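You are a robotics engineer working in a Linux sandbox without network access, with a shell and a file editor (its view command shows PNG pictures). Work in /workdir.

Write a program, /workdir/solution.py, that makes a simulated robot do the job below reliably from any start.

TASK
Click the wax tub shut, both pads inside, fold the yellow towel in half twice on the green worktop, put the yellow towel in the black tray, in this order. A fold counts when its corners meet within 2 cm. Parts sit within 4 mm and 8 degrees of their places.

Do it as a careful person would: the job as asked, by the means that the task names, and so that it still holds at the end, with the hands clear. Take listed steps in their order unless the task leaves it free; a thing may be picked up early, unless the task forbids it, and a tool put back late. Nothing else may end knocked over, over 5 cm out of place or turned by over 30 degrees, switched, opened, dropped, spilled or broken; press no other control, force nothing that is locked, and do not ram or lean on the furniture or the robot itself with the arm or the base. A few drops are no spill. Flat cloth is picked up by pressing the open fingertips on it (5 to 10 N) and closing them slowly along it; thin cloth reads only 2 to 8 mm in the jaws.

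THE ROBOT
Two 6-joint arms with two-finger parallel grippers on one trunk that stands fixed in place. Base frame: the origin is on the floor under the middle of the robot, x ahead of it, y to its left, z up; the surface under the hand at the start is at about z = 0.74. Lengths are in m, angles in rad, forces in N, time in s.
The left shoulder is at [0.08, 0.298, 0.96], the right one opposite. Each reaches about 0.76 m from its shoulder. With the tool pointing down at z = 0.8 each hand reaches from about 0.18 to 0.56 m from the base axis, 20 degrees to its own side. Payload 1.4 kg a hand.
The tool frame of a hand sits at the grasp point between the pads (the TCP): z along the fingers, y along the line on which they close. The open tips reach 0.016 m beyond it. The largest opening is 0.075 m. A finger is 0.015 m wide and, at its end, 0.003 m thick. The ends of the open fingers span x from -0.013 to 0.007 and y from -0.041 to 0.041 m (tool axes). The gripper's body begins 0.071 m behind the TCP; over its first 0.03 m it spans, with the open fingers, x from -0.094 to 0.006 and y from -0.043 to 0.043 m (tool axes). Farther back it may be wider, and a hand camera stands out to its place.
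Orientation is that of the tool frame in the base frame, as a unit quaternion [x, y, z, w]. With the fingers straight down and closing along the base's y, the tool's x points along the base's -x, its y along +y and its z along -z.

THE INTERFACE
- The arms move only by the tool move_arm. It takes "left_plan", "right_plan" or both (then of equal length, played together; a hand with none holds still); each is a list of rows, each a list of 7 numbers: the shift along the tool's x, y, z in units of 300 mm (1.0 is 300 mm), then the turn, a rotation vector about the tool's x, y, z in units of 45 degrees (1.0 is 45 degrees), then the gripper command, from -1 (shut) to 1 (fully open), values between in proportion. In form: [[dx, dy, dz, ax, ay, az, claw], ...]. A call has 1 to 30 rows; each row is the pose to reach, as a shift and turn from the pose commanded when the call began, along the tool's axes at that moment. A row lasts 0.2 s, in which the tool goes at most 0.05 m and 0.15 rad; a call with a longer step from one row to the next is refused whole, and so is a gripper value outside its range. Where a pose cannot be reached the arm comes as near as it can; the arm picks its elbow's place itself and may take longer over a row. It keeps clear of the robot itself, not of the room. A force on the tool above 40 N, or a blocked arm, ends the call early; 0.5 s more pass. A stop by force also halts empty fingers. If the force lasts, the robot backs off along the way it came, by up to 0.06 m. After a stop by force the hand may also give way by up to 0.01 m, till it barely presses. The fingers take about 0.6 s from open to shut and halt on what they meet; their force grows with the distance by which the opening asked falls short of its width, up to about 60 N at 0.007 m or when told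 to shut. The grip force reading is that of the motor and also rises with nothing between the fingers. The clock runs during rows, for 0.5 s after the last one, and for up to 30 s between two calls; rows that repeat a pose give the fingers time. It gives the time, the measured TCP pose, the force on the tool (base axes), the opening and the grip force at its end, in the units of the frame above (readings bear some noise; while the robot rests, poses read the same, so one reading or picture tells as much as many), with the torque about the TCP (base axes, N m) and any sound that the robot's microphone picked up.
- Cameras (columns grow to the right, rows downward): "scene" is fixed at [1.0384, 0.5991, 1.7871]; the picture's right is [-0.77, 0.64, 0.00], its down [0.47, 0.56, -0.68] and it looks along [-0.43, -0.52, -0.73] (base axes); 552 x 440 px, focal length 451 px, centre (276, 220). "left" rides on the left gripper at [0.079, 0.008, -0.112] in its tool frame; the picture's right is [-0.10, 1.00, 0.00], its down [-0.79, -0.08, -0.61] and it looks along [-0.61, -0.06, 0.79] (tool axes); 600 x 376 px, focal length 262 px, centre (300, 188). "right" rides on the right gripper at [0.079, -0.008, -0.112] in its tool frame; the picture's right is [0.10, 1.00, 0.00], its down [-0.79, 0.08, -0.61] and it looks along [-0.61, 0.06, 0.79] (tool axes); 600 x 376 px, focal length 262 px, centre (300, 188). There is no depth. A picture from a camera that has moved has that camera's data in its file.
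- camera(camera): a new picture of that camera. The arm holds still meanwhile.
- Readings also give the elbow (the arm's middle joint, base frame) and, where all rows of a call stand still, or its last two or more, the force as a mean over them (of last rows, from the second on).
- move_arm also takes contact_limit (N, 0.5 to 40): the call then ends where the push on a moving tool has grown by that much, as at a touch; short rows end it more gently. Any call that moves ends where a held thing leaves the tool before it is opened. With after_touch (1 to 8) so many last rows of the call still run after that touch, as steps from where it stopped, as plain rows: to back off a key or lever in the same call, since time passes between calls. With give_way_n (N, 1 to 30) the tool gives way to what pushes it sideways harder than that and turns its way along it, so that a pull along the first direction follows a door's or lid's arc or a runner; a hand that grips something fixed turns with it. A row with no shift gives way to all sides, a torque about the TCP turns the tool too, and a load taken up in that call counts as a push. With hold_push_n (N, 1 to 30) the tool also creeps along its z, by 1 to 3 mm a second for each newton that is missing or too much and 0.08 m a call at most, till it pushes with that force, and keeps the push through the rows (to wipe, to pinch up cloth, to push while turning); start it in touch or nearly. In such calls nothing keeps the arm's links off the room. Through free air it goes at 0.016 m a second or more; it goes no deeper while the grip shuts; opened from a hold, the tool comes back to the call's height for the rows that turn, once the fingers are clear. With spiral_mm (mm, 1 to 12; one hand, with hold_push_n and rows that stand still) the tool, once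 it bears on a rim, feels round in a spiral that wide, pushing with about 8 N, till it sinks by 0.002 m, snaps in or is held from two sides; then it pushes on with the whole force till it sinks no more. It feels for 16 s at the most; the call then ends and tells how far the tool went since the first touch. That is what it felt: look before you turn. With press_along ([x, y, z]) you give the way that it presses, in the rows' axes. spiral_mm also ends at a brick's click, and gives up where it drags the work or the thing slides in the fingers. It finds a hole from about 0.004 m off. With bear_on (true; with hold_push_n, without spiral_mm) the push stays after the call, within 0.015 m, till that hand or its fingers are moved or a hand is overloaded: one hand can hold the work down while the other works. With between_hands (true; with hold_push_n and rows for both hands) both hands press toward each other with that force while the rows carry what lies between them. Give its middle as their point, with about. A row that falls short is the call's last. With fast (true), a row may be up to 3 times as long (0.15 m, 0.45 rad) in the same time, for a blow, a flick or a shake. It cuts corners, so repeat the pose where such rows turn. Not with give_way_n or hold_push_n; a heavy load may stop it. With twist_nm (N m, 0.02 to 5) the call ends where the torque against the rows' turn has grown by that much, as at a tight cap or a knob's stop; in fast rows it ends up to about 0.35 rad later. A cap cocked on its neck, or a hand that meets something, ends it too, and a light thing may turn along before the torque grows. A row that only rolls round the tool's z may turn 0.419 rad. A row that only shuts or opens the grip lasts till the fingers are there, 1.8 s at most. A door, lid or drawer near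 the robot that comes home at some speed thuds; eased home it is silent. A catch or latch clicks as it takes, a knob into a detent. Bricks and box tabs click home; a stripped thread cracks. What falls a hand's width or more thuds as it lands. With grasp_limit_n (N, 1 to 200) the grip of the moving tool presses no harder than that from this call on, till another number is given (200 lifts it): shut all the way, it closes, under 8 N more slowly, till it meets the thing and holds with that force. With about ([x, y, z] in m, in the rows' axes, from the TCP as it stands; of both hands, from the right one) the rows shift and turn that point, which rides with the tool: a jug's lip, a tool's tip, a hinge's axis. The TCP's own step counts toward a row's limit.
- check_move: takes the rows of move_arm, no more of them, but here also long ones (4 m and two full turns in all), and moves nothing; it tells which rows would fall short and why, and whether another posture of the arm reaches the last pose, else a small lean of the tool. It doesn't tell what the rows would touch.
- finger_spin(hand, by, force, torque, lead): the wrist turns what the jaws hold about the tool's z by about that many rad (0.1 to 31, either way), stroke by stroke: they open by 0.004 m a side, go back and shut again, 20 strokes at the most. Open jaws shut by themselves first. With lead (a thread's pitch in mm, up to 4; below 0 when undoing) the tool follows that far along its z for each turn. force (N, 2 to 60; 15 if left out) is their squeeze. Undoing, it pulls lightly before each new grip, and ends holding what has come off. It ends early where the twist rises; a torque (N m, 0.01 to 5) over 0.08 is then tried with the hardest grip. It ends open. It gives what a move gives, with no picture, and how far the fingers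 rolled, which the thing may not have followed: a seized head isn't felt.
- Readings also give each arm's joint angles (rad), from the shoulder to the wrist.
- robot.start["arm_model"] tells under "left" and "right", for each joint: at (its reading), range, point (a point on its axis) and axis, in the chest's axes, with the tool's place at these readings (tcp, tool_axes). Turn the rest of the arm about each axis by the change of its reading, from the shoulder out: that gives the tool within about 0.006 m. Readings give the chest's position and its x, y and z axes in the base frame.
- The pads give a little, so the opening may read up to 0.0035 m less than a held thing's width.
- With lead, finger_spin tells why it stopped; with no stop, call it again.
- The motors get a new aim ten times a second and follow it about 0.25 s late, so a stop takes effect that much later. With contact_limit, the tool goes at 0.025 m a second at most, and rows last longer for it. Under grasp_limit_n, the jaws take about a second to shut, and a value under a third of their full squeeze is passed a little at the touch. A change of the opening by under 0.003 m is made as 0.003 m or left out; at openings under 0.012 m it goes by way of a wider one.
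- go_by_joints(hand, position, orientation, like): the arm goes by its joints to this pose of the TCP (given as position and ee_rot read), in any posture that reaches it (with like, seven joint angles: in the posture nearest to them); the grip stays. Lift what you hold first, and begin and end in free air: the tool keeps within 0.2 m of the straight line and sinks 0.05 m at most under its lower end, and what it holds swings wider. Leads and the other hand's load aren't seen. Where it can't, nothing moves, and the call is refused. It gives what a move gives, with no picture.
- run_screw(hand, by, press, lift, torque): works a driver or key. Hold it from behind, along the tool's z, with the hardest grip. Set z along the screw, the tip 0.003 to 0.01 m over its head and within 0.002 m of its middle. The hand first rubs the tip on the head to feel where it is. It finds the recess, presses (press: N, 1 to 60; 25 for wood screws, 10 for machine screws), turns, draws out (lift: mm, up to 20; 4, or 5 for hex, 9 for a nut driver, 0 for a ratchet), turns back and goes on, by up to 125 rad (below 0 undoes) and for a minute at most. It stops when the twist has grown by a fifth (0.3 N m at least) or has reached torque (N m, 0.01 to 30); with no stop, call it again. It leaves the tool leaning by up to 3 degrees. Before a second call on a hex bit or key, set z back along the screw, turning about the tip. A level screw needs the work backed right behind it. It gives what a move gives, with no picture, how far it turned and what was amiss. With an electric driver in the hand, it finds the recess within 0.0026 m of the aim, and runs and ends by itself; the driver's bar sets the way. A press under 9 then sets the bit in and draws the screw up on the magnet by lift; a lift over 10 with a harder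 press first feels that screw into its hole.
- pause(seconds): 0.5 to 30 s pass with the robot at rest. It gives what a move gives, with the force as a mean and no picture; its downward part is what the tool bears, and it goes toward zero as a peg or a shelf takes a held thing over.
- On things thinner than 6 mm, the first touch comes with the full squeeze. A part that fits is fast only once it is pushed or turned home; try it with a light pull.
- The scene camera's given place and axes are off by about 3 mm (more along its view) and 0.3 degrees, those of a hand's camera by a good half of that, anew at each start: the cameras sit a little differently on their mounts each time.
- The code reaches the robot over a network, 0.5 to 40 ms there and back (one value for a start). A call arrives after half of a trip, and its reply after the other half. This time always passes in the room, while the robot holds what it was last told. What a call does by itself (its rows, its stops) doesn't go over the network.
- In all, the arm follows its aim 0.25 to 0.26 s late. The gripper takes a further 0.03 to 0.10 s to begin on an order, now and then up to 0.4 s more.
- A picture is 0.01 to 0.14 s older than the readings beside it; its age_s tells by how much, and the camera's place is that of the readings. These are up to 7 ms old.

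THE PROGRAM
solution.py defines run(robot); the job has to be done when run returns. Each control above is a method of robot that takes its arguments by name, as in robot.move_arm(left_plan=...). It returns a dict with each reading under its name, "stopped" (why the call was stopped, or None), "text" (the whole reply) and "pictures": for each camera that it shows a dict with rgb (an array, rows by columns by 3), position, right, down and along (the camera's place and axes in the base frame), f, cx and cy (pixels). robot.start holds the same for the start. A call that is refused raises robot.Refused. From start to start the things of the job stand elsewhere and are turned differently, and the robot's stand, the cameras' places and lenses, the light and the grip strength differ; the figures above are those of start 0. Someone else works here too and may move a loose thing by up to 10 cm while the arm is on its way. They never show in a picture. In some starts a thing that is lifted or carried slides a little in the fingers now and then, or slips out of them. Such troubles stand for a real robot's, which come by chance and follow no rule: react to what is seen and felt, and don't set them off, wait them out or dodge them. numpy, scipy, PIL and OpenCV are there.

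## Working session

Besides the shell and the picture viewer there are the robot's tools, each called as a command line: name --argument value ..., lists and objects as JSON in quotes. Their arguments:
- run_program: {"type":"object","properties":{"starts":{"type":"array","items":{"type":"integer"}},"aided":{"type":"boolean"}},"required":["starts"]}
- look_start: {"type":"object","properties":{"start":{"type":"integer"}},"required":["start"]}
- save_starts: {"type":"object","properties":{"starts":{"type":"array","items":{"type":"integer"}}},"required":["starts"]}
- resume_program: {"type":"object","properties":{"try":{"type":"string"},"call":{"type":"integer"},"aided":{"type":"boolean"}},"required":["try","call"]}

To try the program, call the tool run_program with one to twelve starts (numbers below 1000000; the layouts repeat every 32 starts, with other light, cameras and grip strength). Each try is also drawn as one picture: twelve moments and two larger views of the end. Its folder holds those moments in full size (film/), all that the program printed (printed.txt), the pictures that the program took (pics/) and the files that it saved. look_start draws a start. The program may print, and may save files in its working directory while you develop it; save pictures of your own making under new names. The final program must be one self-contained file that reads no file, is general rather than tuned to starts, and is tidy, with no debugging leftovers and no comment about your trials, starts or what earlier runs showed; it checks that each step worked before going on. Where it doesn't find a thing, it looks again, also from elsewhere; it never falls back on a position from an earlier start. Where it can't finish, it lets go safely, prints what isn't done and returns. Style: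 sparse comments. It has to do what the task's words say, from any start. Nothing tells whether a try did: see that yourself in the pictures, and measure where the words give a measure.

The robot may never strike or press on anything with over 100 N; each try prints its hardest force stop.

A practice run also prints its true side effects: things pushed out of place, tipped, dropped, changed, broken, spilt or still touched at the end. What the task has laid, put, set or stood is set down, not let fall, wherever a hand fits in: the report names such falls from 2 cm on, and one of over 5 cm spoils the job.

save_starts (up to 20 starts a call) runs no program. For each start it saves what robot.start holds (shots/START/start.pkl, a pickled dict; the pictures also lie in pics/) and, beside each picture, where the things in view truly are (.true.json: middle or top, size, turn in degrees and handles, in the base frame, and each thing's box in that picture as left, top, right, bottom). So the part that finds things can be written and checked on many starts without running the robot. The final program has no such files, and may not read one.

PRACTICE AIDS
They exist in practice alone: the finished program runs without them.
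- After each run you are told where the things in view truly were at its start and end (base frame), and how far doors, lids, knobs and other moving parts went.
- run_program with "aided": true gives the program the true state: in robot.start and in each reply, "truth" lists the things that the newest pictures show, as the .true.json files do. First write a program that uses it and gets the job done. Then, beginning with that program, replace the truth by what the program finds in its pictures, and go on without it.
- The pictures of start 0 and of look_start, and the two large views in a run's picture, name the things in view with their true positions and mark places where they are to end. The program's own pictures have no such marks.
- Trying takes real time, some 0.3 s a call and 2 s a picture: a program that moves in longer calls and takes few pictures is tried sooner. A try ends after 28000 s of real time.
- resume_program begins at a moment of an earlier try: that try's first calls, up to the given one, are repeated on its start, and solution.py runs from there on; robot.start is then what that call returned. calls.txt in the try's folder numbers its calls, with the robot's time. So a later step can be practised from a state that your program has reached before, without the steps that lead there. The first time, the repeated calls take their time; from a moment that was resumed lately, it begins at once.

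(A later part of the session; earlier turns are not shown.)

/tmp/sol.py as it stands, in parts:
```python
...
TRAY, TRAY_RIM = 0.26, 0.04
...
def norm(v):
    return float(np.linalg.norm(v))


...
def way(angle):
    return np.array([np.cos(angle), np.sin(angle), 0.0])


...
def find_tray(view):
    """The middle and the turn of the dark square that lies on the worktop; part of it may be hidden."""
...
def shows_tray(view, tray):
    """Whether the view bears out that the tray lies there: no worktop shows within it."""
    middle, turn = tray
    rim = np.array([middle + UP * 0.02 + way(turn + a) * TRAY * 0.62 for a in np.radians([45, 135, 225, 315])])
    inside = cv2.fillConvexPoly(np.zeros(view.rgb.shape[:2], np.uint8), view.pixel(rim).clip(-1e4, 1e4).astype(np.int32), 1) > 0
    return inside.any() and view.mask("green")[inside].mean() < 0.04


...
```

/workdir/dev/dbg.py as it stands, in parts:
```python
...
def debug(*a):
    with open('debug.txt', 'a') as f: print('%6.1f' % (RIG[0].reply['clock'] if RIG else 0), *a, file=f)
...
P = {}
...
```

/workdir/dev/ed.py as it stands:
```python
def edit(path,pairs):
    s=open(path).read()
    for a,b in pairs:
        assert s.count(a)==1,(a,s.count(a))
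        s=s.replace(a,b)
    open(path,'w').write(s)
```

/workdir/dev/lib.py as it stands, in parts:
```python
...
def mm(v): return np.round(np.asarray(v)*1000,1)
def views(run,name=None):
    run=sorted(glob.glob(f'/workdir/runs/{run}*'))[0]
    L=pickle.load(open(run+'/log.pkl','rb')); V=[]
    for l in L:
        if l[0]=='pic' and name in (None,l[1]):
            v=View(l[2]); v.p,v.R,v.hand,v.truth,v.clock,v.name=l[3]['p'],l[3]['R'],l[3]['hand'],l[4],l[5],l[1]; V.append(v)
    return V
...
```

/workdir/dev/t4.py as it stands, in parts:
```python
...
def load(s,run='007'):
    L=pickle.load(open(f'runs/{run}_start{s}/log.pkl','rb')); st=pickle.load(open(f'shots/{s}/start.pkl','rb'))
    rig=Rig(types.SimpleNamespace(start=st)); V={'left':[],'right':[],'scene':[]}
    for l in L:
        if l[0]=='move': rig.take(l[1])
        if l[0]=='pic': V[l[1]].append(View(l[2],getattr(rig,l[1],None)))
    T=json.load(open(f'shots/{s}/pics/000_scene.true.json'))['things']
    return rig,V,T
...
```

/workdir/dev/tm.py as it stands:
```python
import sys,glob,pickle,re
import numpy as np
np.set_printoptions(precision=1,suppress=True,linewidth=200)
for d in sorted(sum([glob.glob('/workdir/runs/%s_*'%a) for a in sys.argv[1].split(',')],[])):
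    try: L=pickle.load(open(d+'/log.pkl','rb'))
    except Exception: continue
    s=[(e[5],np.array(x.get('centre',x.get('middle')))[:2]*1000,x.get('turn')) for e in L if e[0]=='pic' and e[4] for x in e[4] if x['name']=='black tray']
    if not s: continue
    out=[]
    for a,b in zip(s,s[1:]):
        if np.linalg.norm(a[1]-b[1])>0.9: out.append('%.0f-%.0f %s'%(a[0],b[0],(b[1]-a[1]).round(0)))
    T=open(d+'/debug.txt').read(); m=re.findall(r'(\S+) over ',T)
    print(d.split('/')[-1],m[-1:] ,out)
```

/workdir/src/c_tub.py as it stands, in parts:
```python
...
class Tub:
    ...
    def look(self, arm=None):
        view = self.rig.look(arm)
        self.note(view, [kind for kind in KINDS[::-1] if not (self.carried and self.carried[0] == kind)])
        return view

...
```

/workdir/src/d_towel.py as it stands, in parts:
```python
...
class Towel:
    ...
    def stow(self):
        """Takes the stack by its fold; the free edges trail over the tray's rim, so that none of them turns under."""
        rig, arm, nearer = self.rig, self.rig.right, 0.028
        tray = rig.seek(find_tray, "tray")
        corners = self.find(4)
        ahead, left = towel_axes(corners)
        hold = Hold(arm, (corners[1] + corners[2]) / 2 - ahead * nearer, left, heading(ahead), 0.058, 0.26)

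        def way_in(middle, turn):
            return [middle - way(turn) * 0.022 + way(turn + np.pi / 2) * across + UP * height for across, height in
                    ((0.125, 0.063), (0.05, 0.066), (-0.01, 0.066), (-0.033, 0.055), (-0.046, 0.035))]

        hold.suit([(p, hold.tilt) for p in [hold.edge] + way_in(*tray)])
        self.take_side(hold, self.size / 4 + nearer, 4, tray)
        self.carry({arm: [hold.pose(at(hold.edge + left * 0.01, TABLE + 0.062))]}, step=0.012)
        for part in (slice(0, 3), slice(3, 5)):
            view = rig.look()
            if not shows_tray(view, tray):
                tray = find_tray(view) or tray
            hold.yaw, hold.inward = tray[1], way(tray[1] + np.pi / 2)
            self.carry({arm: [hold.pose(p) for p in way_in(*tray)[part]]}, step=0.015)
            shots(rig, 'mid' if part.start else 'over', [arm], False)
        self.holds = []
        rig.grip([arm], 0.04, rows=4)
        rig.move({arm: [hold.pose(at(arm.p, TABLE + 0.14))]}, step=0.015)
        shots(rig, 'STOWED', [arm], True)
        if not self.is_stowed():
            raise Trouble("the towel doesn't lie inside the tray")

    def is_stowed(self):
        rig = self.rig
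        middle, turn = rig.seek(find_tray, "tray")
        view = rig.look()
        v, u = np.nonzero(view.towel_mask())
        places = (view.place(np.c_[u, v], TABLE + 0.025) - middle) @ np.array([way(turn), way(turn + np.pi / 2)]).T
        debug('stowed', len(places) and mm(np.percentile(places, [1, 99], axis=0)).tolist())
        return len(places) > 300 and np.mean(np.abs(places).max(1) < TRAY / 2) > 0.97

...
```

```bash
cd /workdir; python3 - <<'E'
import pickle
L=pickle.load(open('runs/071_start183/log.pkl','rb'))
for e in L[-22:]:
    if e[0]=='pic':
        print(e[0],e[1],round(e[5],1),[{k:v for k,v in x.items() if k not in('box',)} for x in e[4] or [] if 'tray' in x['name']])
    else:
        print(e[0],str(e[1:])[:100], '...', str(e[-1])[-300:])
E
```

```text
play ({'right': {'q0': array([0.33650321, 0.88823965, 1.45163256, 0.70853986, 1.27223673,
       0.064943 ... None
pic right 113.0 [{'name': 'black tray', 'top': [0.41, -0.35, 0.744], 'size': [0.248, 0.248], 'yaw': -90.0}, {'name': 'black tray', 'centre': [0.41, -0.35, 0.76], 'size': [0.26, 0.26, 0.04], 'yaw': -90.0, 'tilt': 0, 'foot_top_z': [0.74, 0.78]}]
move ({'stopped': None, 'text': "clock: 114.6\nleft_position: [0.2894, 0.3748, 0.9445]\nleft_ee_rot: [-0. ... orktop', 'top': [0.552, 0.0, 0.74], 'size': [1.18, 0.67], 'yaw': -90.0}, {'name': 'black tray', 'top': [0.41, -0.35, 0.744], 'size': [0.248, 0.248], 'yaw': -90.0}, {'name': 'black tray', 'centre': [0.41, -0.35, 0.76], 'size': [0.26, 0.26, 0.04], 'yaw': -90.0, 'tilt': 0, 'foot_top_z': [0.74, 0.78]}]}
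play ({'right': {'q0': array([0.33306189, 0.83590036, 1.429041  , 0.79609267, 1.26696122,
       0.063009 ... None
pic scene 114.6 [{'name': 'black tray', 'top': [0.41, -0.35, 0.744], 'size': [0.248, 0.248], 'yaw': -90.0}, {'name': 'black tray', 'centre': [0.41, -0.35, 0.76], 'size': [0.26, 0.26, 0.04], 'yaw': -90.0, 'tilt': 0, 'foot_top_z': [0.74, 0.78]}]
move ({'stopped': None, 'text': "clock: 118.9\nleft_position: [0.2893, 0.3748, 0.9446]\nleft_ee_rot: [-0. ... op', 'top': [0.552, 0.0, 0.74], 'size': [1.18, 0.67], 'yaw': -90.0}, {'name': 'black tray', 'top': [0.415, -0.397, 0.744], 'size': [0.248, 0.248], 'yaw': -86.0}, {'name': 'black tray', 'centre': [0.415, -0.397, 0.76], 'size': [0.26, 0.26, 0.04], 'yaw': -86.0, 'tilt': 0, 'foot_top_z': [0.74, 0.78]}]}
play ({'right': {'q0': array([0.2958709 , 0.80085614, 1.3866732 , 0.87473803, 1.31440892,
       0.022888 ... None
pic right 118.9 [{'name': 'black tray', 'top': [0.415, -0.397, 0.744], 'size': [0.248, 0.248], 'yaw': -86.0}, {'name': 'black tray', 'centre': [0.415, -0.397, 0.76], 'size': [0.26, 0.26, 0.04], 'yaw': -86.0, 'tilt': 0, 'foot_top_z': [0.74, 0.78]}]
pic scene 118.9 [{'name': 'black tray', 'top': [0.415, -0.397, 0.744], 'size': [0.248, 0.248], 'yaw': -86.0}, {'name': 'black tray', 'centre': [0.415, -0.397, 0.76], 'size': [0.26, 0.26, 0.04], 'yaw': -86.0, 'tilt': 0, 'foot_top_z': [0.74, 0.78]}]
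move ({'stopped': None, 'text': "clock: 120.6\nleft_position: [0.2892, 0.3747, 0.9446]\nleft_ee_rot: [-0. ... op', 'top': [0.552, 0.0, 0.74], 'size': [1.18, 0.67], 'yaw': -90.0}, {'name': 'black tray', 'top': [0.415, -0.397, 0.744], 'size': [0.248, 0.248], 'yaw': -86.0}, {'name': 'black tray', 'centre': [0.415, -0.397, 0.76], 'size': [0.26, 0.26, 0.04], 'yaw': -86.0, 'tilt': 0, 'foot_top_z': [0.74, 0.78]}]}
play ({'right': {'q0': array([-0.29116297,  0.52977748,  1.82719394,  0.77268076,  1.32814778,
       -0. ... None
pic right 120.6 [{'name': 'black tray', 'centre': [0.415, -0.397, 0.76], 'size': [0.26, 0.26, 0.04], 'yaw': -86.0, 'tilt': 0, 'foot_top_z': [0.74, 0.78]}]
move ({'stopped': None, 'text': "clock: 122.3\nleft_position: [0.2892, 0.3747, 0.9446]\nleft_ee_rot: [-0. ... ], [0.503, -0.279, 0.777], [0.497, -0.267, 0.766]], 'lies_open': 0.22}, {'name': 'green worktop', 'top': [0.552, 0.0, 0.74], 'size': [1.18, 0.67], 'yaw': -90.0}, {'name': 'black tray', 'centre': [0.415, -0.397, 0.76], 'size': [0.26, 0.26, 0.04], 'yaw': -86.0, 'tilt': 0, 'foot_top_z': [0.74, 0.78]}]}
play ({'right': {'q0': array([-0.38278112,  0.64845597,  1.77164953,  0.74200864,  1.3403448 ,
       -0. ... None
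move ({'stopped': None, 'text': "clock: 124.7\nleft_position: [0.2891, 0.3747, 0.9446]\nleft_ee_rot: [-0. ... 3], [0.503, -0.28, 0.777], [0.496, -0.267, 0.766]], 'lies_open': 0.25}, {'name': 'green worktop', 'top': [0.552, 0.0, 0.74], 'size': [1.18, 0.67], 'yaw': -90.0}, {'name': 'black tray', 'centre': [0.415, -0.397, 0.76], 'size': [0.26, 0.26, 0.04], 'yaw': -86.0, 'tilt': 0, 'foot_top_z': [0.74, 0.78]}]}
play ({'right': {'q0': array([-0.38040996,  0.64804643,  1.77098304,  0.73965626,  1.3401388 ,
       -0. ... None
pic right 124.7 [{'name': 'black tray', 'top': [0.415, -0.397, 0.744], 'size': [0.248, 0.248], 'yaw': -86.0}, {'name': 'black tray', 'centre': [0.415, -0.397, 0.76], 'size': [0.26, 0.26, 0.04], 'yaw': -86.0, 'tilt': 0, 'foot_top_z': [0.74, 0.78]}]
pic scene 124.7 [{'name': 'black tray', 'top': [0.415, -0.397, 0.744], 'size': [0.248, 0.248], 'yaw': -86.0}, {'name': 'black tray', 'centre': [0.415, -0.397, 0.76], 'size': [0.26, 0.26, 0.04], 'yaw': -86.0, 'tilt': 0, 'foot_top_z': [0.74, 0.78]}]
move ({'stopped': None, 'text': "clock: 126.2\nleft_position: [0.2891, 0.3747, 0.9446]\nleft_ee_rot: [-0. ... op', 'top': [0.552, 0.0, 0.74], 'size': [1.18, 0.67], 'yaw': -90.0}, {'name': 'black tray', 'top': [0.415, -0.397, 0.744], 'size': [0.248, 0.248], 'yaw': -86.0}, {'name': 'black tray', 'centre': [0.415, -0.397, 0.76], 'size': [0.26, 0.26, 0.04], 'yaw': -86.0, 'tilt': 0, 'foot_top_z': [0.74, 0.78]}]}
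play ({'right': {'q0': array([-0.37921173,  0.47622033,  1.59061636,  1.09442667,  1.34012953,
       -0. ... None
pic scene 126.2 [{'name': 'black tray', 'top': [0.415, -0.397, 0.744], 'size': [0.248, 0.248], 'yaw': -86.0}, {'name': 'black tray', 'centre': [0.415, -0.397, 0.76], 'size': [0.26, 0.26, 0.04], 'yaw': -86.0, 'tilt': 0, 'foot_top_z': [0.74, 0.78]}]
pic scene 126.2 [{'name': 'black tray', 'top': [0.415, -0.397, 0.744], 'size': [0.248, 0.248], 'yaw': -86.0}, {'name': 'black tray', 'centre': [0.415, -0.397, 0.76], 'size': [0.26, 0.26, 0.04], 'yaw': -86.0, 'tilt': 0, 'foot_top_z': [0.74, 0.78]}]
```

```bash
cd /workdir; sed -i "s/if x\['name'\]=='black tray'\]/if x['name']=='black tray' and 'centre' in x]/" dev/tm.py; python3 dev/tm.py 05?,06?,07? | awk '{ if ($0 !~ /\[\]$/) print; else n++ } END {print n, "unmoved"}'
```

```text
071_start183 ['TOWEL'] ['115-119 [  5. -47.]']
65 unmoved
```

```bash
cd /workdir; for r in 059 060 061 062 063 064 065 066 067 068 069 070 071; do d=$(ls -d runs/${r}_* | head -1); echo "$r $(ls -d runs/${r}_* | wc -l) $(grep -A3 'def way_in' $d/solution.py | tail -2 | tr -d '\n' | cut -c1-330)"; done; cat dev/x_stow.py; cat dev/queue.txt; cat dev/rs.py; python3 dev/d2.py 071
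```

```text
059 12                     ((0.125, 0.08), (0.05, 0.085), (-0.005, 0.085), (-0.028, 0.07), (-0.042, 0.035))]
060 12                     ((0.125, 0.08), (0.05, 0.085), (-0.005, 0.085), (-0.028, 0.07), (-0.042, 0.035))]
061 1                     P.get('path', ((0.125, 0.08), (0.05, 0.085), (-0.005, 0.085), (-0.028, 0.07), (-0.042, 0.035)))]
062 1                     P.get('path', ((0.125, 0.08), (0.05, 0.085), (-0.005, 0.085), (-0.028, 0.07), (-0.042, 0.035)))]
063 1                     P.get('path', ((0.125, 0.08), (0.05, 0.085), (-0.005, 0.085), (-0.028, 0.07), (-0.042, 0.035)))]
064 1                     P.get('path', ((0.125, 0.08), (0.05, 0.085), (-0.005, 0.085), (-0.028, 0.07), (-0.042, 0.035)))]
065 1                     P.get('path', ((0.125, 0.08), (0.05, 0.085), (-0.005, 0.085), (-0.028, 0.07), (-0.042, 0.035)))]
066 1                     P.get('path', ((0.125, 0.08), (0.05, 0.085), (-0.005, 0.085), (-0.028, 0.07), (-0.042, 0.035)))]
067 1                     P.get('path', ((0.125, 0.08), (0.05, 0.085), (-0.005, 0.085), (-0.028, 0.07), (-0.042, 0.035)))]
068 1                     P.get('path', ((0.125, 0.08), (0.05, 0.085), (-0.005, 0.085), (-0.028, 0.07), (-0.042, 0.035)))]
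069 1                     P.get('path', ((0.125, 0.08), (0.05, 0.085), (-0.005, 0.085), (-0.028, 0.07), (-0.042, 0.035)))]
070 1                     P.get('path', ((0.125, 0.08), (0.05, 0.085), (-0.005, 0.085), (-0.028, 0.07), (-0.042, 0.035)))]
071 12                     ((0.125, 0.063), (0.05, 0.066), (-0.01, 0.066), (-0.033, 0.055), (-0.046, 0.035))]


def run(robot):
    rig, path = restore_any(robot)
    Q = open('/workdir/dev/queue.txt').read().strip().split('\n')
    open('/workdir/dev/queue.txt', 'w').write('\n'.join(Q[1:]))
    P.update(eval('dict(%s)' % Q[0])); debug('VARIANT', path.split('/')[-2], Q[0])
    towel = Towel(rig); towel.size = pickle.load(open(path, 'rb'))['state']['size']
    try:
        towel.do(towel.stow)
    finally:
        save()
import sys,glob,re,numpy as np
for d in sorted(sum([glob.glob('/workdir/runs/%s*'%a) for a in sys.argv[1].split(',')],[])):
    t=open(d+'/debug.txt').read(); v=re.findall(r'VARIANT (.*)',t)[-1]
    t=t[max(t.find('MARK stow'),0):]
    g=lambda tag: np.array(eval(re.findall(r'TOWEL %s (\[\[.*\]\])'%tag,t)[-1]),float)[:,:2]
    if 'TOWEL STOWED' not in t: print(d,'incomplete',re.findall('AGAIN.*',t)); continue
    co=np.array(eval(re.findall(r'find (\[\[.*\]\])',t)[0])); l=co[0]+co[3]-co[1]-co[2]; l/=np.linalg.norm(l); ax=np.array([[l[1],-l[0]],l])
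    F=np.array(eval(re.findall(r'TOWEL  (\[\[.*\]\])',t)[0]),float)[:,:2]; f=(F-F[3])@ax.T
    s=''
    for tag in ('over','STOWED'):
        S=g(tag); s+=' '+tag[0]+' '+' '.join('%s(%2.0f,%3.0f)'%(n,*x) for n,x in zip('ABC',S-S[3]-f))
    print(d.split('/')[-1].replace('start',''),s,'w'+re.findall(r' w (\S+)',re.findall(r'lift \|.*',t)[-1])[0],'AGAIN'*('AGAIN' in t),v[13:70])
 166  -3   1  -6  12  14 -95 -11  -4   7  -8  16 -11  -2  -6 -22  23   4 15 AGAIN
 172  -7   2   4  11  11 -89  -5  -7  -3 -10  13  -1   4  -3 -17  22  20 23 12 
 175  -2   0  11  15  19 -85  -3 -15   7  -1  15  -1  -4   8  -4  12   0 15 
 179   0   0  -3   5   6 -85 -10  -8  14   1  17 -13  -8  15   1  20   4 35 13 
 183  -5  -1  -6  11  12 -90 -10  -0   3 -16  21  -4   7   2 -13  19   8 33 13 
 186  -1   5   6  12  14 -81   4  -0   2  -9  14   6   8   4  -9  16  20 14 
 189  -3   4  10  13  16 -80   1 -11   9   0  15  -1  -1   7  -6  13  20 21 
 190  -6   5  10  14  17 -83  -4 -10   5  -7  13  -3  -3   8  -5  13  12 14 
 191  -2   1   3  11  11 -87  -4  -4   9  -7  15  -2   5   9  -7  17   8 3 
 192  -1   0  18  16  24 -86  -4 -19   7   1  19  -2  -8   8  -5  14   0 16 
 193  -3  -0  17  15  23 -86  -4 -14   6  -5  15   2   2   4 -11  15  12 15 
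 194  -4   2   1   9   9 -85  -2  -1   4  -9  13   0   4   6 -10  16   0 11 
       a  ya   b  yb  m1 tip exB exC eyB eyC  m2 sxB sxC syB syC  mS pitch
      -3   2   5  12  15 -86  -4  -8   6  -6  16  -2   0   5  -9  17   9
     2.0 2.1 7.7 2.9 5.1 4.0 4.2 5.9 3.9 5.1 2.5 4.9 5.2 5.4 5.9 3.4 7.5
```

```bash
cd /workdir; cat dev/trayeval.py; cat dev/lib.py; cat mk.sh; cat dev/dbg.py 2>/dev/null | head -120; ls dev
```

```text
exec(open('/workdir/dev/lib.py').read())
S=pickle.load(open('/workdir/dev/trayset.pkl','rb'))
import collections
C=collections.Counter(); E=collections.defaultdict(list); tt=[]
for i,(run,cam,clock,pic,p,R,hand,T) in enumerate(S):
    if cam!='scene' and clock<12: continue
    v=View(pic); v.p,v.R=p,R; v.arm=cam!='scene'
    t=time.time(); f=find_tray(v); tt.append(time.time()-t)
    if f is None:
        C[cam,'none']+=1
        if cam=='scene': print('NONE',i,run,cam,round(clock,1))
        continue
    e=f[0][:2]-T['top'][:2]
    if norm(e)>0.02 or abs(f[1])>0.07: C[cam,'bad']+=1; print('BAD',i,run,cam,round(clock,1),mm(e),round(np.degrees(f[1])))
    else: C[cam,'ok']+=1; E[cam].append(np.r_[e*1000,np.degrees(f[1])])
print(C); print(np.mean(tt),np.max(tt))
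for c in E: print(c,np.mean(E[c],0),np.std(E[c],0),np.abs(E[c]).max(0))
import pickle,sys,json,time,types,glob
exec(open('/workdir/src/a_core.py').read()); exec(open('/workdir/src/b_vision.py').read())
np.set_printoptions(precision=1,suppress=True,linewidth=220)
KN={'wax tub':'tub','wax pad':'pad','tub lid':'lid'}
def mm(v): return np.round(np.asarray(v)*1000,1)
def views(run,name=None):
    run=sorted(glob.glob(f'/workdir/runs/{run}*'))[0]
    L=pickle.load(open(run+'/log.pkl','rb')); V=[]
    for l in L:
        if l[0]=='pic' and name in (None,l[1]):
            v=View(l[2]); v.p,v.R,v.hand,v.truth,v.clock,v.name=l[3]['p'],l[3]['R'],l[3]['hand'],l[4],l[5],l[1]; V.append(v)
    return V
def feet(v,kind): return [np.r_[t['centre'][:2],t['foot_top_z'][0]] for t in v.truth if KN.get(t['name'])==kind]
def overlay(v,centre,half,scale,sets):
    c=np.array(centre).astype(int); im=cv2.getRectSubPix(v.rgb.astype(np.uint8),(2*half+1,2*half+1),(float(c[0]),float(c[1])))
    im=cv2.resize(im,None,fx=scale,fy=scale,interpolation=cv2.INTER_CUBIC)
    for pts,col in sets:
        for u in pts: cv2.circle(im,tuple((((u-c+half)+.5)*scale-.5).round().astype(int).tolist()),1,col,-1)
    return im
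def sheet(ims,cols,name='/workdir/dev/v.png'):
    ims=ims+[ims[0]*0]*(-len(ims)%cols)
    cv2.imwrite(name,np.vstack([np.hstack(ims[i:i+cols]) for i in range(0,len(ims),cols)])[...,::-1])
def rings(v,kind,foot,frame=np.eye(3)):
    ring=np.array([way(a) for a in np.linspace(0,2*np.pi,60)])
    return v.pixel(foot+np.vstack([ring*r+UP*z for r,lo,hi in SHAPES[kind] for z in (lo,hi)])@frame.T)
#!/bin/sh
cd /workdir; cat src/a_core.py src/b_vision.py dev/dbg.py "$@" > solution.py; python3 -m py_compile solution.py; date


import pickle, time
np.set_printoptions(precision=4, suppress=True, linewidth=200)
LOG = []
RIG = []
def mm(v): return np.round(np.asarray(v) * 1000, 1)
def debug(*a):
    with open('debug.txt', 'a') as f: print('%6.1f' % (RIG[0].reply['clock'] if RIG else 0), *a, file=f)
_take, _look, _play = Rig.take, Rig.look, Rig.play
def take(self, reply):
    RIG[:] = [self]
    _take(self, reply)
    self.truth = reply.get('truth')
    LOG.append(('move', {k: v for k, v in reply.items() if k != 'pictures'}))
    if reply['stopped']: debug('STOP', reply['stopped'])
    extra = [l for l in reply['text'].split('\n') if not l.startswith(('left_', 'right_', 'clock', 'chest', 'left joints', 'right joints', 'stopped', 'stops so far'))]
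    if extra: debug('TEXT', extra)
def play(self, plans, **o):
    q0 = {a.name: a.motor for a in plans}
    r = _play(self, plans, **o)
    LOG.append(('play', {a.name: dict(q0=q0[a.name], cmd=np.array([x[0] for x in p]), q=a.motor, force=a.force) for a, p in plans.items()}, r))
    return r
def look(self, arm=None):
    name = arm.name if arm else 'scene'
    r = self.robot.camera(camera=name)
    self.truth = r.get('truth')
    v = View(r['pictures'][name], arm, self.scene_fix)
    LOG.append(('pic', name, r['pictures'][name], dict(p=v.p, R=v.R, hand=arm and (arm.p, arm.R, arm.width), fix=[(a.offsets, a.shift) for a in self.arms], scene_fix=self.scene_fix), r.get('truth'), self.reply['clock']))
    return v
Rig.take, Rig.look, Rig.play = take, look, play
def truth(rig, name):
    return [t for t in getattr(rig, 'truth', None) or [] if t['name'] == name]
def true_foot(rig, kind, near):
    T = truth(rig, {'pad': 'wax pad', 'tub': 'wax tub', 'lid': 'tub lid'}[kind])
    if not T: return ''
    t = min(T, key=lambda t: norm(np.array(t['centre']) - near))
    return 'TRUE %s tilt %s' % (mm([*t['centre'][:2], t['foot_top_z'][0]]), t['tilt'])
def show(rig, tag='', arms=None):
    s = tag
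    for a in arms or rig.arms[:1]:
        s += ' | %s tip %s F %s w %.1f g %.0f' % (a.name[0], mm(a.p), a.force.round(1), a.width * 1000, rig.reply[a.name + '_grip_force'])
    debug(s)
def tw(rig, tag=''):
    t = truth(rig, 'yellow towel')
    if t:
        C = np.array(t[0]['own_corners']); debug('   TOWEL', tag, (C * 1000).round().astype(int).tolist(), t[0]['top_z'], t[0]['lies_open']); return C
def save():
    pickle.dump(LOG, open('log.pkl', 'wb'))

LAYOUTS = [[0.304, 0.104, 0.693, -0.206], [0.344, 0.162, 0.754, -0.119], [0.322, 0.102, 0.712, -0.206], [0.281, -0.003, 0.699, -0.273], [0.281, 0.003, 0.673, -0.303], [0.25, 0.155, 0.652, -0.137], [0.381, 0.1, 0.781, -0.196], [0.272, 0.014, 0.674, -0.278], [0.32, 0.005, 0.708, -0.306], [0.3, 0.155, 0.704, -0.135], [0.315, 0.097, 0.684, -0.236], [0.306, 0.124, 0.7, -0.179], [0.289, 0.209, 0.671, -0.109], [0.38, 0.248, 0.725, -0.111], [0.256, 0.057, 0.663, -0.228], [0.287, -0.008, 0.699, -0.286], [0.258, 0.206, 0.635, -0.119], [0.351, 0.201, 0.728, -0.124], [0.271, 0.052, 0.661, -0.257], [0.394, 0.059, 0.796, -0.234], [0.264, 0.123, 0.653, -0.187], [0.256, 0.098, 0.659, -0.193], [0.233, 0.148, 0.631, -0.151], [0.313, 0.134, 0.731, -0.135], [0.25, 0.113, 0.647, -0.186], [0.319, 0.12, 0.715, -0.181], [0.254, 0.202, 0.652, -0.095], [0.297, -0.015, 0.724, -0.269], [0.223, 0.053, 0.649, -0.204], [0.27, 0.229, 0.666, -0.072], [0.264, 0.147, 0.664, -0.148], [0.361, 0.144, 0.757, -0.157]]
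def which(robot):
    C = towel_corners(View(robot.start['pictures']['scene']))
    return int(np.argmin(np.linalg.norm(np.array(LAYOUTS) - np.r_[C[0, :2], C[2, :2]], axis=1)))
class Counted:
    def __init__(self, robot, n=0): self.r, self.n, self.start, self.Refused = robot, n, robot.start, robot.Refused
    def __getattr__(self, name):
        def call(**k):
            self.n += name != 'check_move'
            return getattr(self.r, name)(**k)
        return call
def mark(rig, name, **state):
    robot, rig.robot = rig.robot, None
    pickle.dump(dict(n=robot.n, rig={k: v for k, v in rig.__dict__.items() if k not in ('left', 'right', 'arms')}, arms=[a.__dict__ for a in rig.arms], state=state), open('state_%s.pkl' % name, 'wb'))
    rig.robot = robot
    debug('MARK', name, robot.n)
def restore(robot, path):
    S = pickle.load(open(path, 'rb'))
    rig = Rig.__new__(Rig); rig.__dict__.update(S['rig'])
    rig.arms = rig.left, rig.right = Arm.__new__(Arm), Arm.__new__(Arm)
    for a, d in zip(rig.arms, S['arms']): a.__dict__.update(d)
    rig.robot = Counted(robot, S['n']); RIG[:] = [rig]
    return rig, S['state']
def shots(rig, tag, arms=None, scene=True):
    show(rig, tag, arms or rig.arms)
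    for a in arms or rig.arms: rig.look(a)
    if scene: rig.look()
    return tw(rig, tag)
P = {}
def variant(robot=None, key=None):
    D = eval(open('/workdir/dev/variants.txt').read())
    v = dict(D.get('all', {}), **D.get(which(robot) if key is None else key, {}))
    debug('VARIANT', v)
    return v
def restore_any(robot):
    import glob
    for path in sorted(glob.glob('/workdir/runs/*/state_*.pkl'))[::-1]:
        r = pickle.load(open(path, 'rb'))['rig']['reply']
        if abs(r['clock'] - robot.start['clock']) < 0.35 and norm(np.array(r['right_position']) - robot.start['right_position']) < 0.002:
            rig, state = restore(robot, path)
            debug('RESTORED', path)
            return rig, path
    raise RuntimeError('no state')
a1.py
a2.py
a3.py
a4.py
a5.py
a6.py
a7.pkl
a7.py
a8.py
a9.py
base0.py
c.sh
c0.py
comb.py
cr.py
cre.pkl
cre.py
cre2.py
d2.py
d_towel_before.py
d_towel_v1.py
d_towel_v2.py
d_towel_v3.py
dbg.py
dv.py
e1.py
e2.py
e3.py
e4.py
e5.py
e6.py
e7.py
e8.py
e9.py
ed.py
ey.py
f1.py
f1s.py
f1t.py
f2.npy
f2.pkl
f2.py
f2s.py
f2t.py
f3.py
f4.py
f5.py
f6.py
f7.py
final.py
g.sh
g1.py
h1.py
h2.py
h3.py
h4.py
kin.py
l2.py
lib.py
lidstat.py
old_core.py
old_vision.py
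ov.py
ov2.py
ov3.py
pic.py
queue.txt
rep.py
rs.py
s2.py
sd.py
sheet.py
sheet0.png
sheet1.png
skew.py
skew2.py
skew3.py
st.py
sx.py
t1.py
t10.py
t11.py
t12.py
t13.py
t2.py
t3.py
t4.py
t5.py
t6.py
t7.py
t8.py
t9.py
tags.py
tm.py
trayeval.py
trayset.pkl
trayset.py
two.py
v.png
v2.png
variants.txt
vis0.py
x_stow.py
```

```bash
cd /workdir; cat > dev/tubm.py <<'E'
import sys,glob,pickle,re
import numpy as np
np.set_printoptions(precision=1,suppress=True,linewidth=200)
seen=set()
for d in sorted(sum([glob.glob('/workdir/runs/%s_*'%a) for a in sys.argv[1].split(',')],[])):
    try: L=pickle.load(open(d+'/log.pkl','rb'))
    except Exception: continue
    for name in ('wax tub','black tray'):
        s=[(e[5],np.array(x['centre'])[:2]*1000,x.get('yaw')) for e in L if e[0]=='pic' and e[4] for x in e[4] if x['name']==name and 'centre' in x]
        for a,b in zip(s,s[1:]):
            if np.linalg.norm(a[1]-b[1])>25 and (d.split('start')[1],name) not in seen:
                seen.add((d.split('start')[1],name)); print(d.split('/')[-1],name,'%.0f-%.0f'%(a[0],b[0]),(b[1]-a[1]).round(0),round(np.linalg.norm(a[1]-b[1])),a[2],b[2])
E
python3 dev/tubm.py 03?,04?,05?
```

```text
038_start149 wax tub 8-14 [24. 83.] 86 -106.0 -104.0
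058_start163 wax tub 15-17 [41. 58.] 71 116.0 117.0
058_start169 wax tub 9-15 [ 65. -17.] 67 58.0 58.0
059_start166 wax tub 9-17 [ 86. -46.] 98 -162.0 -164.0
059_start178 wax tub 16-18 [-54.   9.] 55 114.0 108.0
059_start180 wax tub 15-17 [-81. -31.] 87 -43.0 -44.0
```

```bash
cd /workdir; cat > dev/tray2.py <<'E'
exec(open('/workdir/dev/lib.py').read())
import re
E=[]
for d in sorted(sum([glob.glob('/workdir/runs/%s_*'%a) for a in sys.argv[1].split(',')],[])):
    T=open(d+'/debug.txt').read(); m=re.findall(r'(\S+) lift \|',T)
    if 'STOWED' not in T: continue
    t0=float(m[-1]); s=''
    for v in views(d.split('/')[-1],'scene'):
        if v.clock<t0: continue
        tr=[x for x in v.truth if x['name']=='black tray' and 'centre' in x][0]
        f=find_tray(v)
        s+=' | '+('none' if f is None else '%s %.0f'%(mm(f[0][:2]-tr['centre'][:2]).round(0),np.degrees(f[1])-tr['yaw']-90))
    print(d.split('/')[-1],s)
E
python3 dev/tray2.py 059,060,071
```

```text
059_start165  | [-8.  4.] 0 | [-8. -1.] 0 | [-8. -0.] 0 | [-8. -0.] 0 | [-8.  1.] 0
059_start166  | [-9. -7.] -1 | [ -7. -11.] -1 | [-4. -9.] 1 | [ -7. -10.] 0 | [ -4. -10.] 0
059_start172  | [-4.  2.] 0 | [-5.  3.] 0 | [-5.  2.] 0 | [-4.  3.] 0 | [-4.  3.] 0
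059_start173  | [-5. -2.] -1 | [-3. -5.] -1 | [-4. -3.] -1 | [-3. -2.] 0 | [-3. -2.] 0
059_start174  | [-4.  1.] 0 | [-4.  0.] 0 | [-4.  0.] 0 | [-4.  1.] 0 | [-4.  1.] 0
059_start175  | [-4. -1.] 0 | [-4.  0.] 0 | [-4. -1.] -1 | [-4. -0.] 0 | [-3. -1.] 0
059_start176  | [-6.  1.] -1 | [-6. -2.] 0 | [-6.  0.] 0 | [-6.  1.] 0 | [-6.  0.] 0
059_start177  | [-4.  2.] -1 | [-2. -4.] 0 | [-2. -3.] 0 | [-3. -2.] -1 | [-3. -2.] -1
059_start178  | [-5.  1.] 0 | [-5.  1.] 0 | [-5.  1.] 0 | [-5.  1.] 0 | [-5.  1.] 0
059_start179  | [0. 1.] -1 | [ 1. -4.] 0 | [ 2. -2.] 0 | [ 1. -3.] 0 | [ 1. -2.] 0
059_start180  | [-4.  2.] 0 | [-4.  1.] 0 | [-4.  1.] 0 | [-4.  1.] 0 | [-4.  1.] 0
059_start181  | [-3.  2.] 0 | [-3.  3.] 0 | [-3.  2.] 0 | [-3.  2.] 0 | [-3.  2.] 0
060_start166  | [-9. -7.] -1 | [ -7. -11.] -1 | [-6. -9.] -1 | [-6. -9.] -1 | [ -3. -10.] 0
060_start172  | [-5.  2.] 0 | [-5.  3.] 0 | [-5.  1.] 0 | [-4.  2.] 0 | [-4.  2.] 0
060_start173  | [-4. -1.] -1 | [-3. -5.] -1 | [-4. -3.] -1 | [-3. -2.] 0 | [-4. -3.] -1
060_start175  | [-3. -1.] 0 | [-4.  0.] 0 | [-4. -1.] -1 | [-4. -1.] 0 | [-4. -0.] 0
060_start179  | [0. 2.] -1 | [ 0. -4.] 0 | [ 1. -2.] 0 | [ 1. -2.] 0 | [ 1. -2.] 0
060_start182  | [-4. -0.] 0 | [-4. -0.] 0 | [-4. -0.] 0 | [-4. -0.] 0 | [-4. -0.] 0
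060_start183  | [-5. -1.] 0 | [-5. -1.] 0 | [-5. -1.] 0 | [-5. -1.] 0 | [-5. -1.] 0
060_start184  | [-2.  2.] 0 | [-2.  2.] 0 | [-2.  2.] 0 | [-2.  2.] 0 | [-2.  2.] 0
060_start185  | [-3.  2.] 0 | [-3. -1.] 0 | [-2. -1.] 0 | [-2.  1.] 0 | [-2. -1.] 0
060_start186  | [-4.  1.] 0 | [-4.  1.] 0 | [-4.  1.] 0 | [-4.  1.] 0 | [-4.  1.] 0
060_start187  | [-4.  1.] 0 | [-5. -5.] 1 | [-5. -4.] 0 | [-5. -4.] 0 | [-5. -4.] 0
060_start188  | [-4. -0.] 1 | [-5. -0.] 0 | [-4. -1.] 0 | [-4. -0.] 0 | [-4. -0.] 1
071_start166  | [-9. -6.] -1 | [ -7. -11.] -1 | [-7. -9.] 0 | [-6. -9.] -1 | [-4. -8.] 1
071_start172  | [-4.  2.] 0 | [-5.  3.] 0 | [-5.  2.] 0 | [-4.  3.] 0 | [-4.  3.] 1
071_start175  | [-3. -1.] 0 | [-4.  1.] 0 | [-4. -1.] -1 | [-3. -0.] 0 | [-4. -0.] 0
071_start179  | [-0.  1.] -1 | [ 1. -3.] 0 | [ 1. -2.] 0 | [ 1. -2.] 0 | [ 1. -2.] 0
071_start183  | [-4. -1.] 0 | [-4. -1.] 0 | [-4. -1.] 0 | [-3. -1.] 0 | [-3. -1.] 0
071_start186  | [-4.  1.] 0 | [-3.  2.] 0 | [-4.  1.] 0 | [-3.  1.] 0 | [-4.  1.] 0
071_start189  | [1. 0.] 0 | [-1.  0.] 0 | [-1.  0.] 0 | [-1.  0.] 0 | [-1.  0.] 0
071_start190  | [-4.  2.] 0 | [-4. -0.] 0 | [-4.  1.] 0 | [-4.  1.] 0 | [-4.  1.] 0
071_start191  | [-1.  2.] 0 | [-2.  2.] 0 | [-2.  1.] 0 | [-1.  2.] 0 | [-1.  2.] 0
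071_start192  | [-11.   2.] -1 | [-9. -2.] 0 | [-9. -1.] 0 | [-9. -1.] 0 | [-9. -1.] 0
071_start193  | [-9.  0.] -1 | [-9. -3.] 0 | [-9. -1.] 0 | [-9. -1.] 0 | [-9. -1.] 0
071_start194  | [-3.  1.] 0 | [-1. -5.] 1 | [-1. -3.] 0 | [-2. -3.] 1 | [-2. -3.] 0
```

```bash
cd /workdir; grep -H "stowed \[" runs/071_*/debug.txt runs/060_*/debug.txt | sed 's/runs.//; s/.debug.txt//'; python3 dev/rs.py 071; grep -h "lift |" runs/071_start166/debug.txt runs/071_start172/debug.txt; grep -h "AGAIN" runs/071*/debug.txt
```

```text
071_start166: 136.8 stowed [[-91.8, -97.4], [103.1, 113.3]]
071_start172: 118.8 stowed [[-86.9, -83.3], [97.7, 97.6]]
071_start175: 117.6 stowed [[-74.5, -86.3], [105.5, 94.9]]
071_start179: 115.8 stowed [[-87.5, -93.4], [92.1, 103.9]]
071_start183: 126.2 stowed [[-88.8, -46.1], [104.6, 125.4]]
071_start186: 137.1 stowed [[-81.8, -87.9], [111.1, 98.3]]
071_start189: 110.7 stowed [[-73.2, -85.4], [106.4, 94.0]]
071_start190: 121.7 stowed [[-75.1, -85.5], [114.7, 101.8]]
071_start191: 118.1 stowed [[-79.3, -86.2], [112.4, 103.5]]
071_start192: 119.5 stowed [[-79.9, -88.0], [98.3, 98.3]]
071_start193: 115.3 stowed [[-79.7, -91.4], [109.7, 109.7]]
071_start194: 110.7 stowed [[-84.1, -92.5], [94.7, 109.5]]
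060_start166: 128.0 stowed [[-85.4, -101.4], [103.2, 110.4]]
060_start172: 131.1 stowed [[-80.0, -87.5], [103.2, 87.6]]
060_start173: 116.2 stowed [[-83.8, -98.5], [97.6, 104.8]]
060_start175: 128.6 stowed [[-81.6, -91.7], [101.7, 88.3]]
060_start179: 123.3 stowed [[-87.4, -96.7], [99.5, 99.4]]
060_start182: 121.2 stowed [[-77.9, -86.5], [108.7, 89.0]]
060_start183: 118.6 stowed [[-83.6, -85.2], [103.3, 91.3]]
060_start184: 112.6 stowed [[-80.8, -83.2], [110.1, 93.7]]
060_start185: 118.5 stowed [[-83.1, -93.3], [103.5, 92.2]]
060_start186: 117.4 stowed [[-83.2, -88.6], [108.7, 88.3]]
060_start187: 113.3 stowed [[-85.0, -90.3], [99.8, 106.7]]
060_start188: 123.8 stowed [[-69.1, -87.8], [111.0, 88.7]]
071_166  o A(-2,  1) B(-0,-12) C( 2,-14) S A(-2,  1) B(-0,-13) C( 2,-14) w9.6 AGAIN 
071_172  o A( 2, -0) B( 4, -0) C(10, -8) S A( 2, -0) B( 4, -0) C(11, -7) w9.7  
071_175  o A(-2,  2) B( 1,  1) C(11, -3) S A(-1,  2) B( 2,  1) C(11, -3) w13.7  
071_179  o A(-0,  3) B(-2,  3) C(-0,  3) S A(-0,  2) B(-3,  1) C(-0, -0) w12.9  
071_183  o A( 1,  3) B( 4,  0) C( 8,  6) S A( 2,  1) B( 6, -1) C( 7,  3) w11.2  
071_186  o A(-2, -2) B( 2,  1) C( 7, -0) S A(-1, -2) B( 2,  2) C( 8, -0) w13.3  
071_189  o A(-1, -0) B(-1, -2) C(10, -7) S A(-1, -0) B(-2, -2) C(10, -6) w12.7  
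071_190  o A(-1,  1) B( 1,  3) C( 6,  3) S A(-1,  0) B( 1,  3) C( 7,  2) w13.7  
071_191  o A(-0, -0) B( 2,  0) C( 8, -0) S A(-0, -0) B( 2,  0) C( 9, -0) w13.2  
071_192  o A(-1,  2) B( 2,  0) C(12, -4) S A(-0,  2) B( 2,  1) C(11, -6) w14.0  
071_193  o A(-0, -1) B( 7, -2) C(16, -6) S A(-0, -1) B( 6, -2) C(16, -6) w12.5  
071_194  o A(-0, -0) B( 2,  2) C( 5,  1) S A(-0, -1) B( 2,  2) C( 5, -1) w13.6  
  32.0 lift | l tip [397.   84.4 777.3] F [ 0.4  0.4 -2.8] w 4.1 g 58 | r tip [ 434.  -237.9  778.9] F [ 0.   0.1 -2.3] w 2.3 g 58
  65.0 lift | r tip [ 472.5 -183.9  778.7] F [ 0.6  0.3 -1.9] w 5.8 g 37
 100.3 lift | r tip [ 451.1 -188.9  776.8] F [-0.3  0.4 -1.5] w 9.0 g 58
 123.8 lift | r tip [ 451.1 -199.6  778.1] F [-0.1  0.  -2.2] w 9.6 g 52
  35.8 lift | l tip [303.8 198.5 778.3] F [-1.1  0.7 -2.1] w 4.9 g 10 | r tip [ 323.9 -121.   778.8] F [ 0.1 -0.1 -1.7] w 4.7 g 7
  69.5 lift | r tip [423.4 -86.5 778. ] F [-0.9  0.6 -1. ] w 5.9 g 43
 105.5 lift | r tip [381.1 -63.4 777. ] F [-0.9 -0.4 -2.5] w 9.7 g 50
 100.3 AGAIN the jaws hold too few layers
```

```bash
cd /workdir; python3 - <<'E'
exec(open('dev/ed.py').read())
edit('src/d_towel.py',[
("""                    ((0.125, 0.063), (0.05, 0.066), (-0.01, 0.066), (-0.033, 0.055), (-0.046, 0.035))]""",
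"""                    P.get('path', ((0.125, 0.074), (0.05, 0.074), (-0.01, 0.07), (-0.035, 0.058), (-0.05, 0.035)))]"""),
("""        for part in (slice(0, 3), slice(3, 5)):
            view = rig.look()
            if not shows_tray(view, tray):
                tray = find_tray(view) or tray
            hold.yaw, hold.inward = tray[1], way(tray[1] + np.pi / 2)
""","""        for part in (slice(0, 3), slice(3, 5), slice(3, 5)):
            seen = find_tray(rig.look())
            if seen and norm(seen[0] - tray[0]) > 0.012:
                tray = seen
            elif norm(arm.p - way_in(*tray)[-1]) < 0.02:
                break
            hold.yaw, hold.inward = tray[1], way(tray[1] + np.pi / 2)
"""),
("np.mean(np.abs(places).max(1) < TRAY / 2) > 0.97","np.mean(np.abs(places).max(1) < TRAY / 2 - 0.01) > 0.975"),
])
E
./mk.sh src/c_tub.py src/d_towel.py dev/x_stow.py
cat > dev/queue.txt <<'E'
path=((0.125, 0.063), (0.05, 0.066), (-0.01, 0.066), (-0.033, 0.055), (-0.046, 0.035))
x=0
E
cat runs/071_start183/calls.txt | sed -n 82,84p; ls -d runs/071_start183
```

```text
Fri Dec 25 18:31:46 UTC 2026
82 94.4 s camera
83 94.4 s camera
84 97.3 s move_arm
runs/071_start183
```

resume_program --try "071_start183" --call 83 --aided true

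```text
start 183: the program ran to its end; ended at 138 s after 31 calls; force stops 0; side effects: none; picture: runs/072_start183/film.png
truly, at the start (base frame, m): wax tub middle [0.305, 0.269, 0.772], turned 70.0 degrees; wax pad middle [0.513, 0.287, 0.748], turned 16.0 degrees; wax pad middle [0.473, 0.436, 0.748], turned 115.0 degrees; tub lid middle [0.309, 0.426, 0.747], turned -157.0 degrees; yellow towel middle [0.521, 0.004, 0.744], its own corners [[0.313, 0.134, 0.744], [0.381, -0.202, 0.743], [0.731, -0.135, 0.745], [0.659, 0.213, 0.744]], 98% lying open; green worktop top [0.552, 0.0, 0.74], turned -90.0 degrees; black tray top [0.41, -0.35, 0.744], turned -90.0 degrees; black tray middle [0.41, -0.35, 0.76], turned -90.0 degrees
truly, at the end (base frame, m): wax tub middle [0.305, 0.269, 0.772], turned 70.0 degrees; wax pad middle [0.513, 0.287, 0.748], turned 16.0 degrees; wax pad middle [0.473, 0.436, 0.748], turned 115.0 degrees; tub lid middle [0.309, 0.426, 0.747], turned -157.0 degrees; yellow towel middle [0.415, -0.344, 0.756], its own corners [[0.492, -0.255, 0.753], [0.488, -0.247, 0.757], [0.499, -0.266, 0.766], [0.494, -0.246, 0.748]], 26% lying open; green worktop top [0.552, 0.0, 0.74], turned -90.0 degrees; black tray top [0.41, -0.35, 0.744], turned -90.0 degrees; black tray middle [0.41, -0.35, 0.76], turned -90.0 degrees
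```

resume_program --try "071_start183" --call 83 --aided true

```text
start 183: the program ran to its end; ended at 128 s after 31 calls; force stops 0; side effects: none; picture: runs/073_start183/film.png
truly, at the start (base frame, m): wax tub middle [0.305, 0.269, 0.772], turned 70.0 degrees; wax pad middle [0.513, 0.287, 0.748], turned 16.0 degrees; wax pad middle [0.473, 0.436, 0.748], turned 115.0 degrees; tub lid middle [0.309, 0.426, 0.747], turned -157.0 degrees; yellow towel middle [0.521, 0.004, 0.744], its own corners [[0.313, 0.134, 0.744], [0.381, -0.202, 0.743], [0.731, -0.135, 0.745], [0.659, 0.213, 0.744]], 98% lying open; green worktop top [0.552, 0.0, 0.74], turned -90.0 degrees; black tray top [0.41, -0.35, 0.744], turned -90.0 degrees; black tray middle [0.41, -0.35, 0.76], turned -90.0 degrees
truly, at the end (base frame, m): wax tub middle [0.305, 0.269, 0.772], turned 70.0 degrees; wax pad middle [0.513, 0.287, 0.748], turned 16.0 degrees; wax pad middle [0.473, 0.436, 0.748], turned 115.0 degrees; tub lid middle [0.309, 0.426, 0.747], turned -157.0 degrees; yellow towel middle [0.413, -0.352, 0.756], its own corners [[0.491, -0.262, 0.753], [0.489, -0.255, 0.757], [0.499, -0.274, 0.767], [0.495, -0.26, 0.747]], 26% lying open; green worktop top [0.552, 0.0, 0.74], turned -90.0 degrees; black tray top [0.41, -0.35, 0.744], turned -90.0 degrees; black tray middle [0.41, -0.35, 0.76], turned -90.0 degrees
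```

```bash
cd /workdir; python3 dev/rs.py 072,073; python3 dev/tm.py 072,073; grep -h "stowed \[\|TOWEL STOWED\|over |" runs/07[23]*/debug.txt
```

```text
072_183  o A( 2, -7) B( 3, -4) C( 4, -3) S A( 3, -7) B( 4, -4) C( 5, -4) w10.3  path=((0.125, 0.063), (0.05, 0.066), (-0.01, 0.066), (-0.
073_183  o A( 1,  1) B( 4,  3) C( 4,  3) S A( 1, -0) B( 4,  2) C( 4,  2) w11.2  x=0
072_start183 ['TOWEL'] []
073_start183 ['TOWEL'] []
 120.8 over | r tip [ 383.1 -359.4  799.9] F [-3.2  2.5 -0.5] w 10.3 g 44
 136.2    TOWEL STOWED [[492, -255, 753], [488, -247, 757], [499, -266, 766], [494, -246, 748]] 0.777 0.26
 137.7 stowed [[-83.2, -80.8], [108.4, 101.2]]
 120.5 over | r tip [ 381.5 -360.3  803.3] F [-4.5  2.2 -0.6] w 11.1 g 41
 126.4    TOWEL STOWED [[491, -262, 753], [489, -255, 757], [499, -274, 767], [495, -260, 747]] 0.777 0.26
 128.0 stowed [[-85.8, -89.7], [107.5, 91.4]]
```

```bash
cd /workdir; tail -14 runs/072_start183/calls.txt; tail -12 runs/072_start183/debug.txt | cut -c1-200; tail -13 runs/073_start183/calls.txt
```

```text
101 116.4 s camera
102 120.8 s move_arm
103 120.8 s camera
104 120.8 s camera
105 122.4 s move_arm
106 122.4 s camera
107 122.4 s camera
108 133.8 s move_arm
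109 136.2 s move_arm
110 136.2 s camera
111 136.2 s camera
112 137.7 s move_arm
113 137.8 s camera
114 137.8 s camera
 101.9 approach right [ 447.9 -150.   756. ] [ 447.3 -150.8  756. ]
 108.1 pressed | r tip [ 436.3 -127.8  744.3] F [ 3.   1.5 11.2] w 63.8 g 0
 113.5 shut | r tip [ 431.6 -120.   745.8] F [-0.7 -1.3  4. ] w 10.6 g 47
 114.8 lift | r tip [ 430.  -120.2  774.7] F [ 0.1  0.1 -2.6] w 10.3 g 46
 114.8    TOWEL lift [[511, 35, 749], [505, 39, 752], [518, 22, 763], [515, 38, 743]] 0.809 0.22
 120.8 over | r tip [ 383.1 -359.4  799.9] F [-3.2  2.5 -0.5] w 10.3 g 44
 120.8    TOWEL over [[496, -238, 753], [492, -230, 757], [503, -248, 766], [499, -229, 748]] 0.836 0.22
 122.4 mid | r tip [ 382.5 -394.7  769.9] F [-2.5  2.3  0.1] w 10.3 g 45
 122.4    TOWEL mid [[492, -255, 753], [488, -247, 757], [499, -265, 766], [494, -246, 748]] 0.805 0.24
 136.2 STOWED | r tip [ 381.5 -393.8  876.9] F [-0.3  1.3 -2. ] w 40.5 g 0
 136.2    TOWEL STOWED [[492, -255, 753], [488, -247, 757], [499, -266, 766], [494, -246, 748]] 0.777 0.26
 137.7 stowed [[-83.2, -80.8], [108.4, 101.2]]
102 120.5 s move_arm
103 120.5 s camera
104 120.5 s camera
105 122.1 s move_arm
106 122.1 s camera
107 122.1 s camera
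108 124.1 s move_arm
109 126.4 s move_arm
110 126.5 s camera
111 126.5 s camera
112 128.0 s move_arm
113 128.0 s camera
114 128.1 s camera
```

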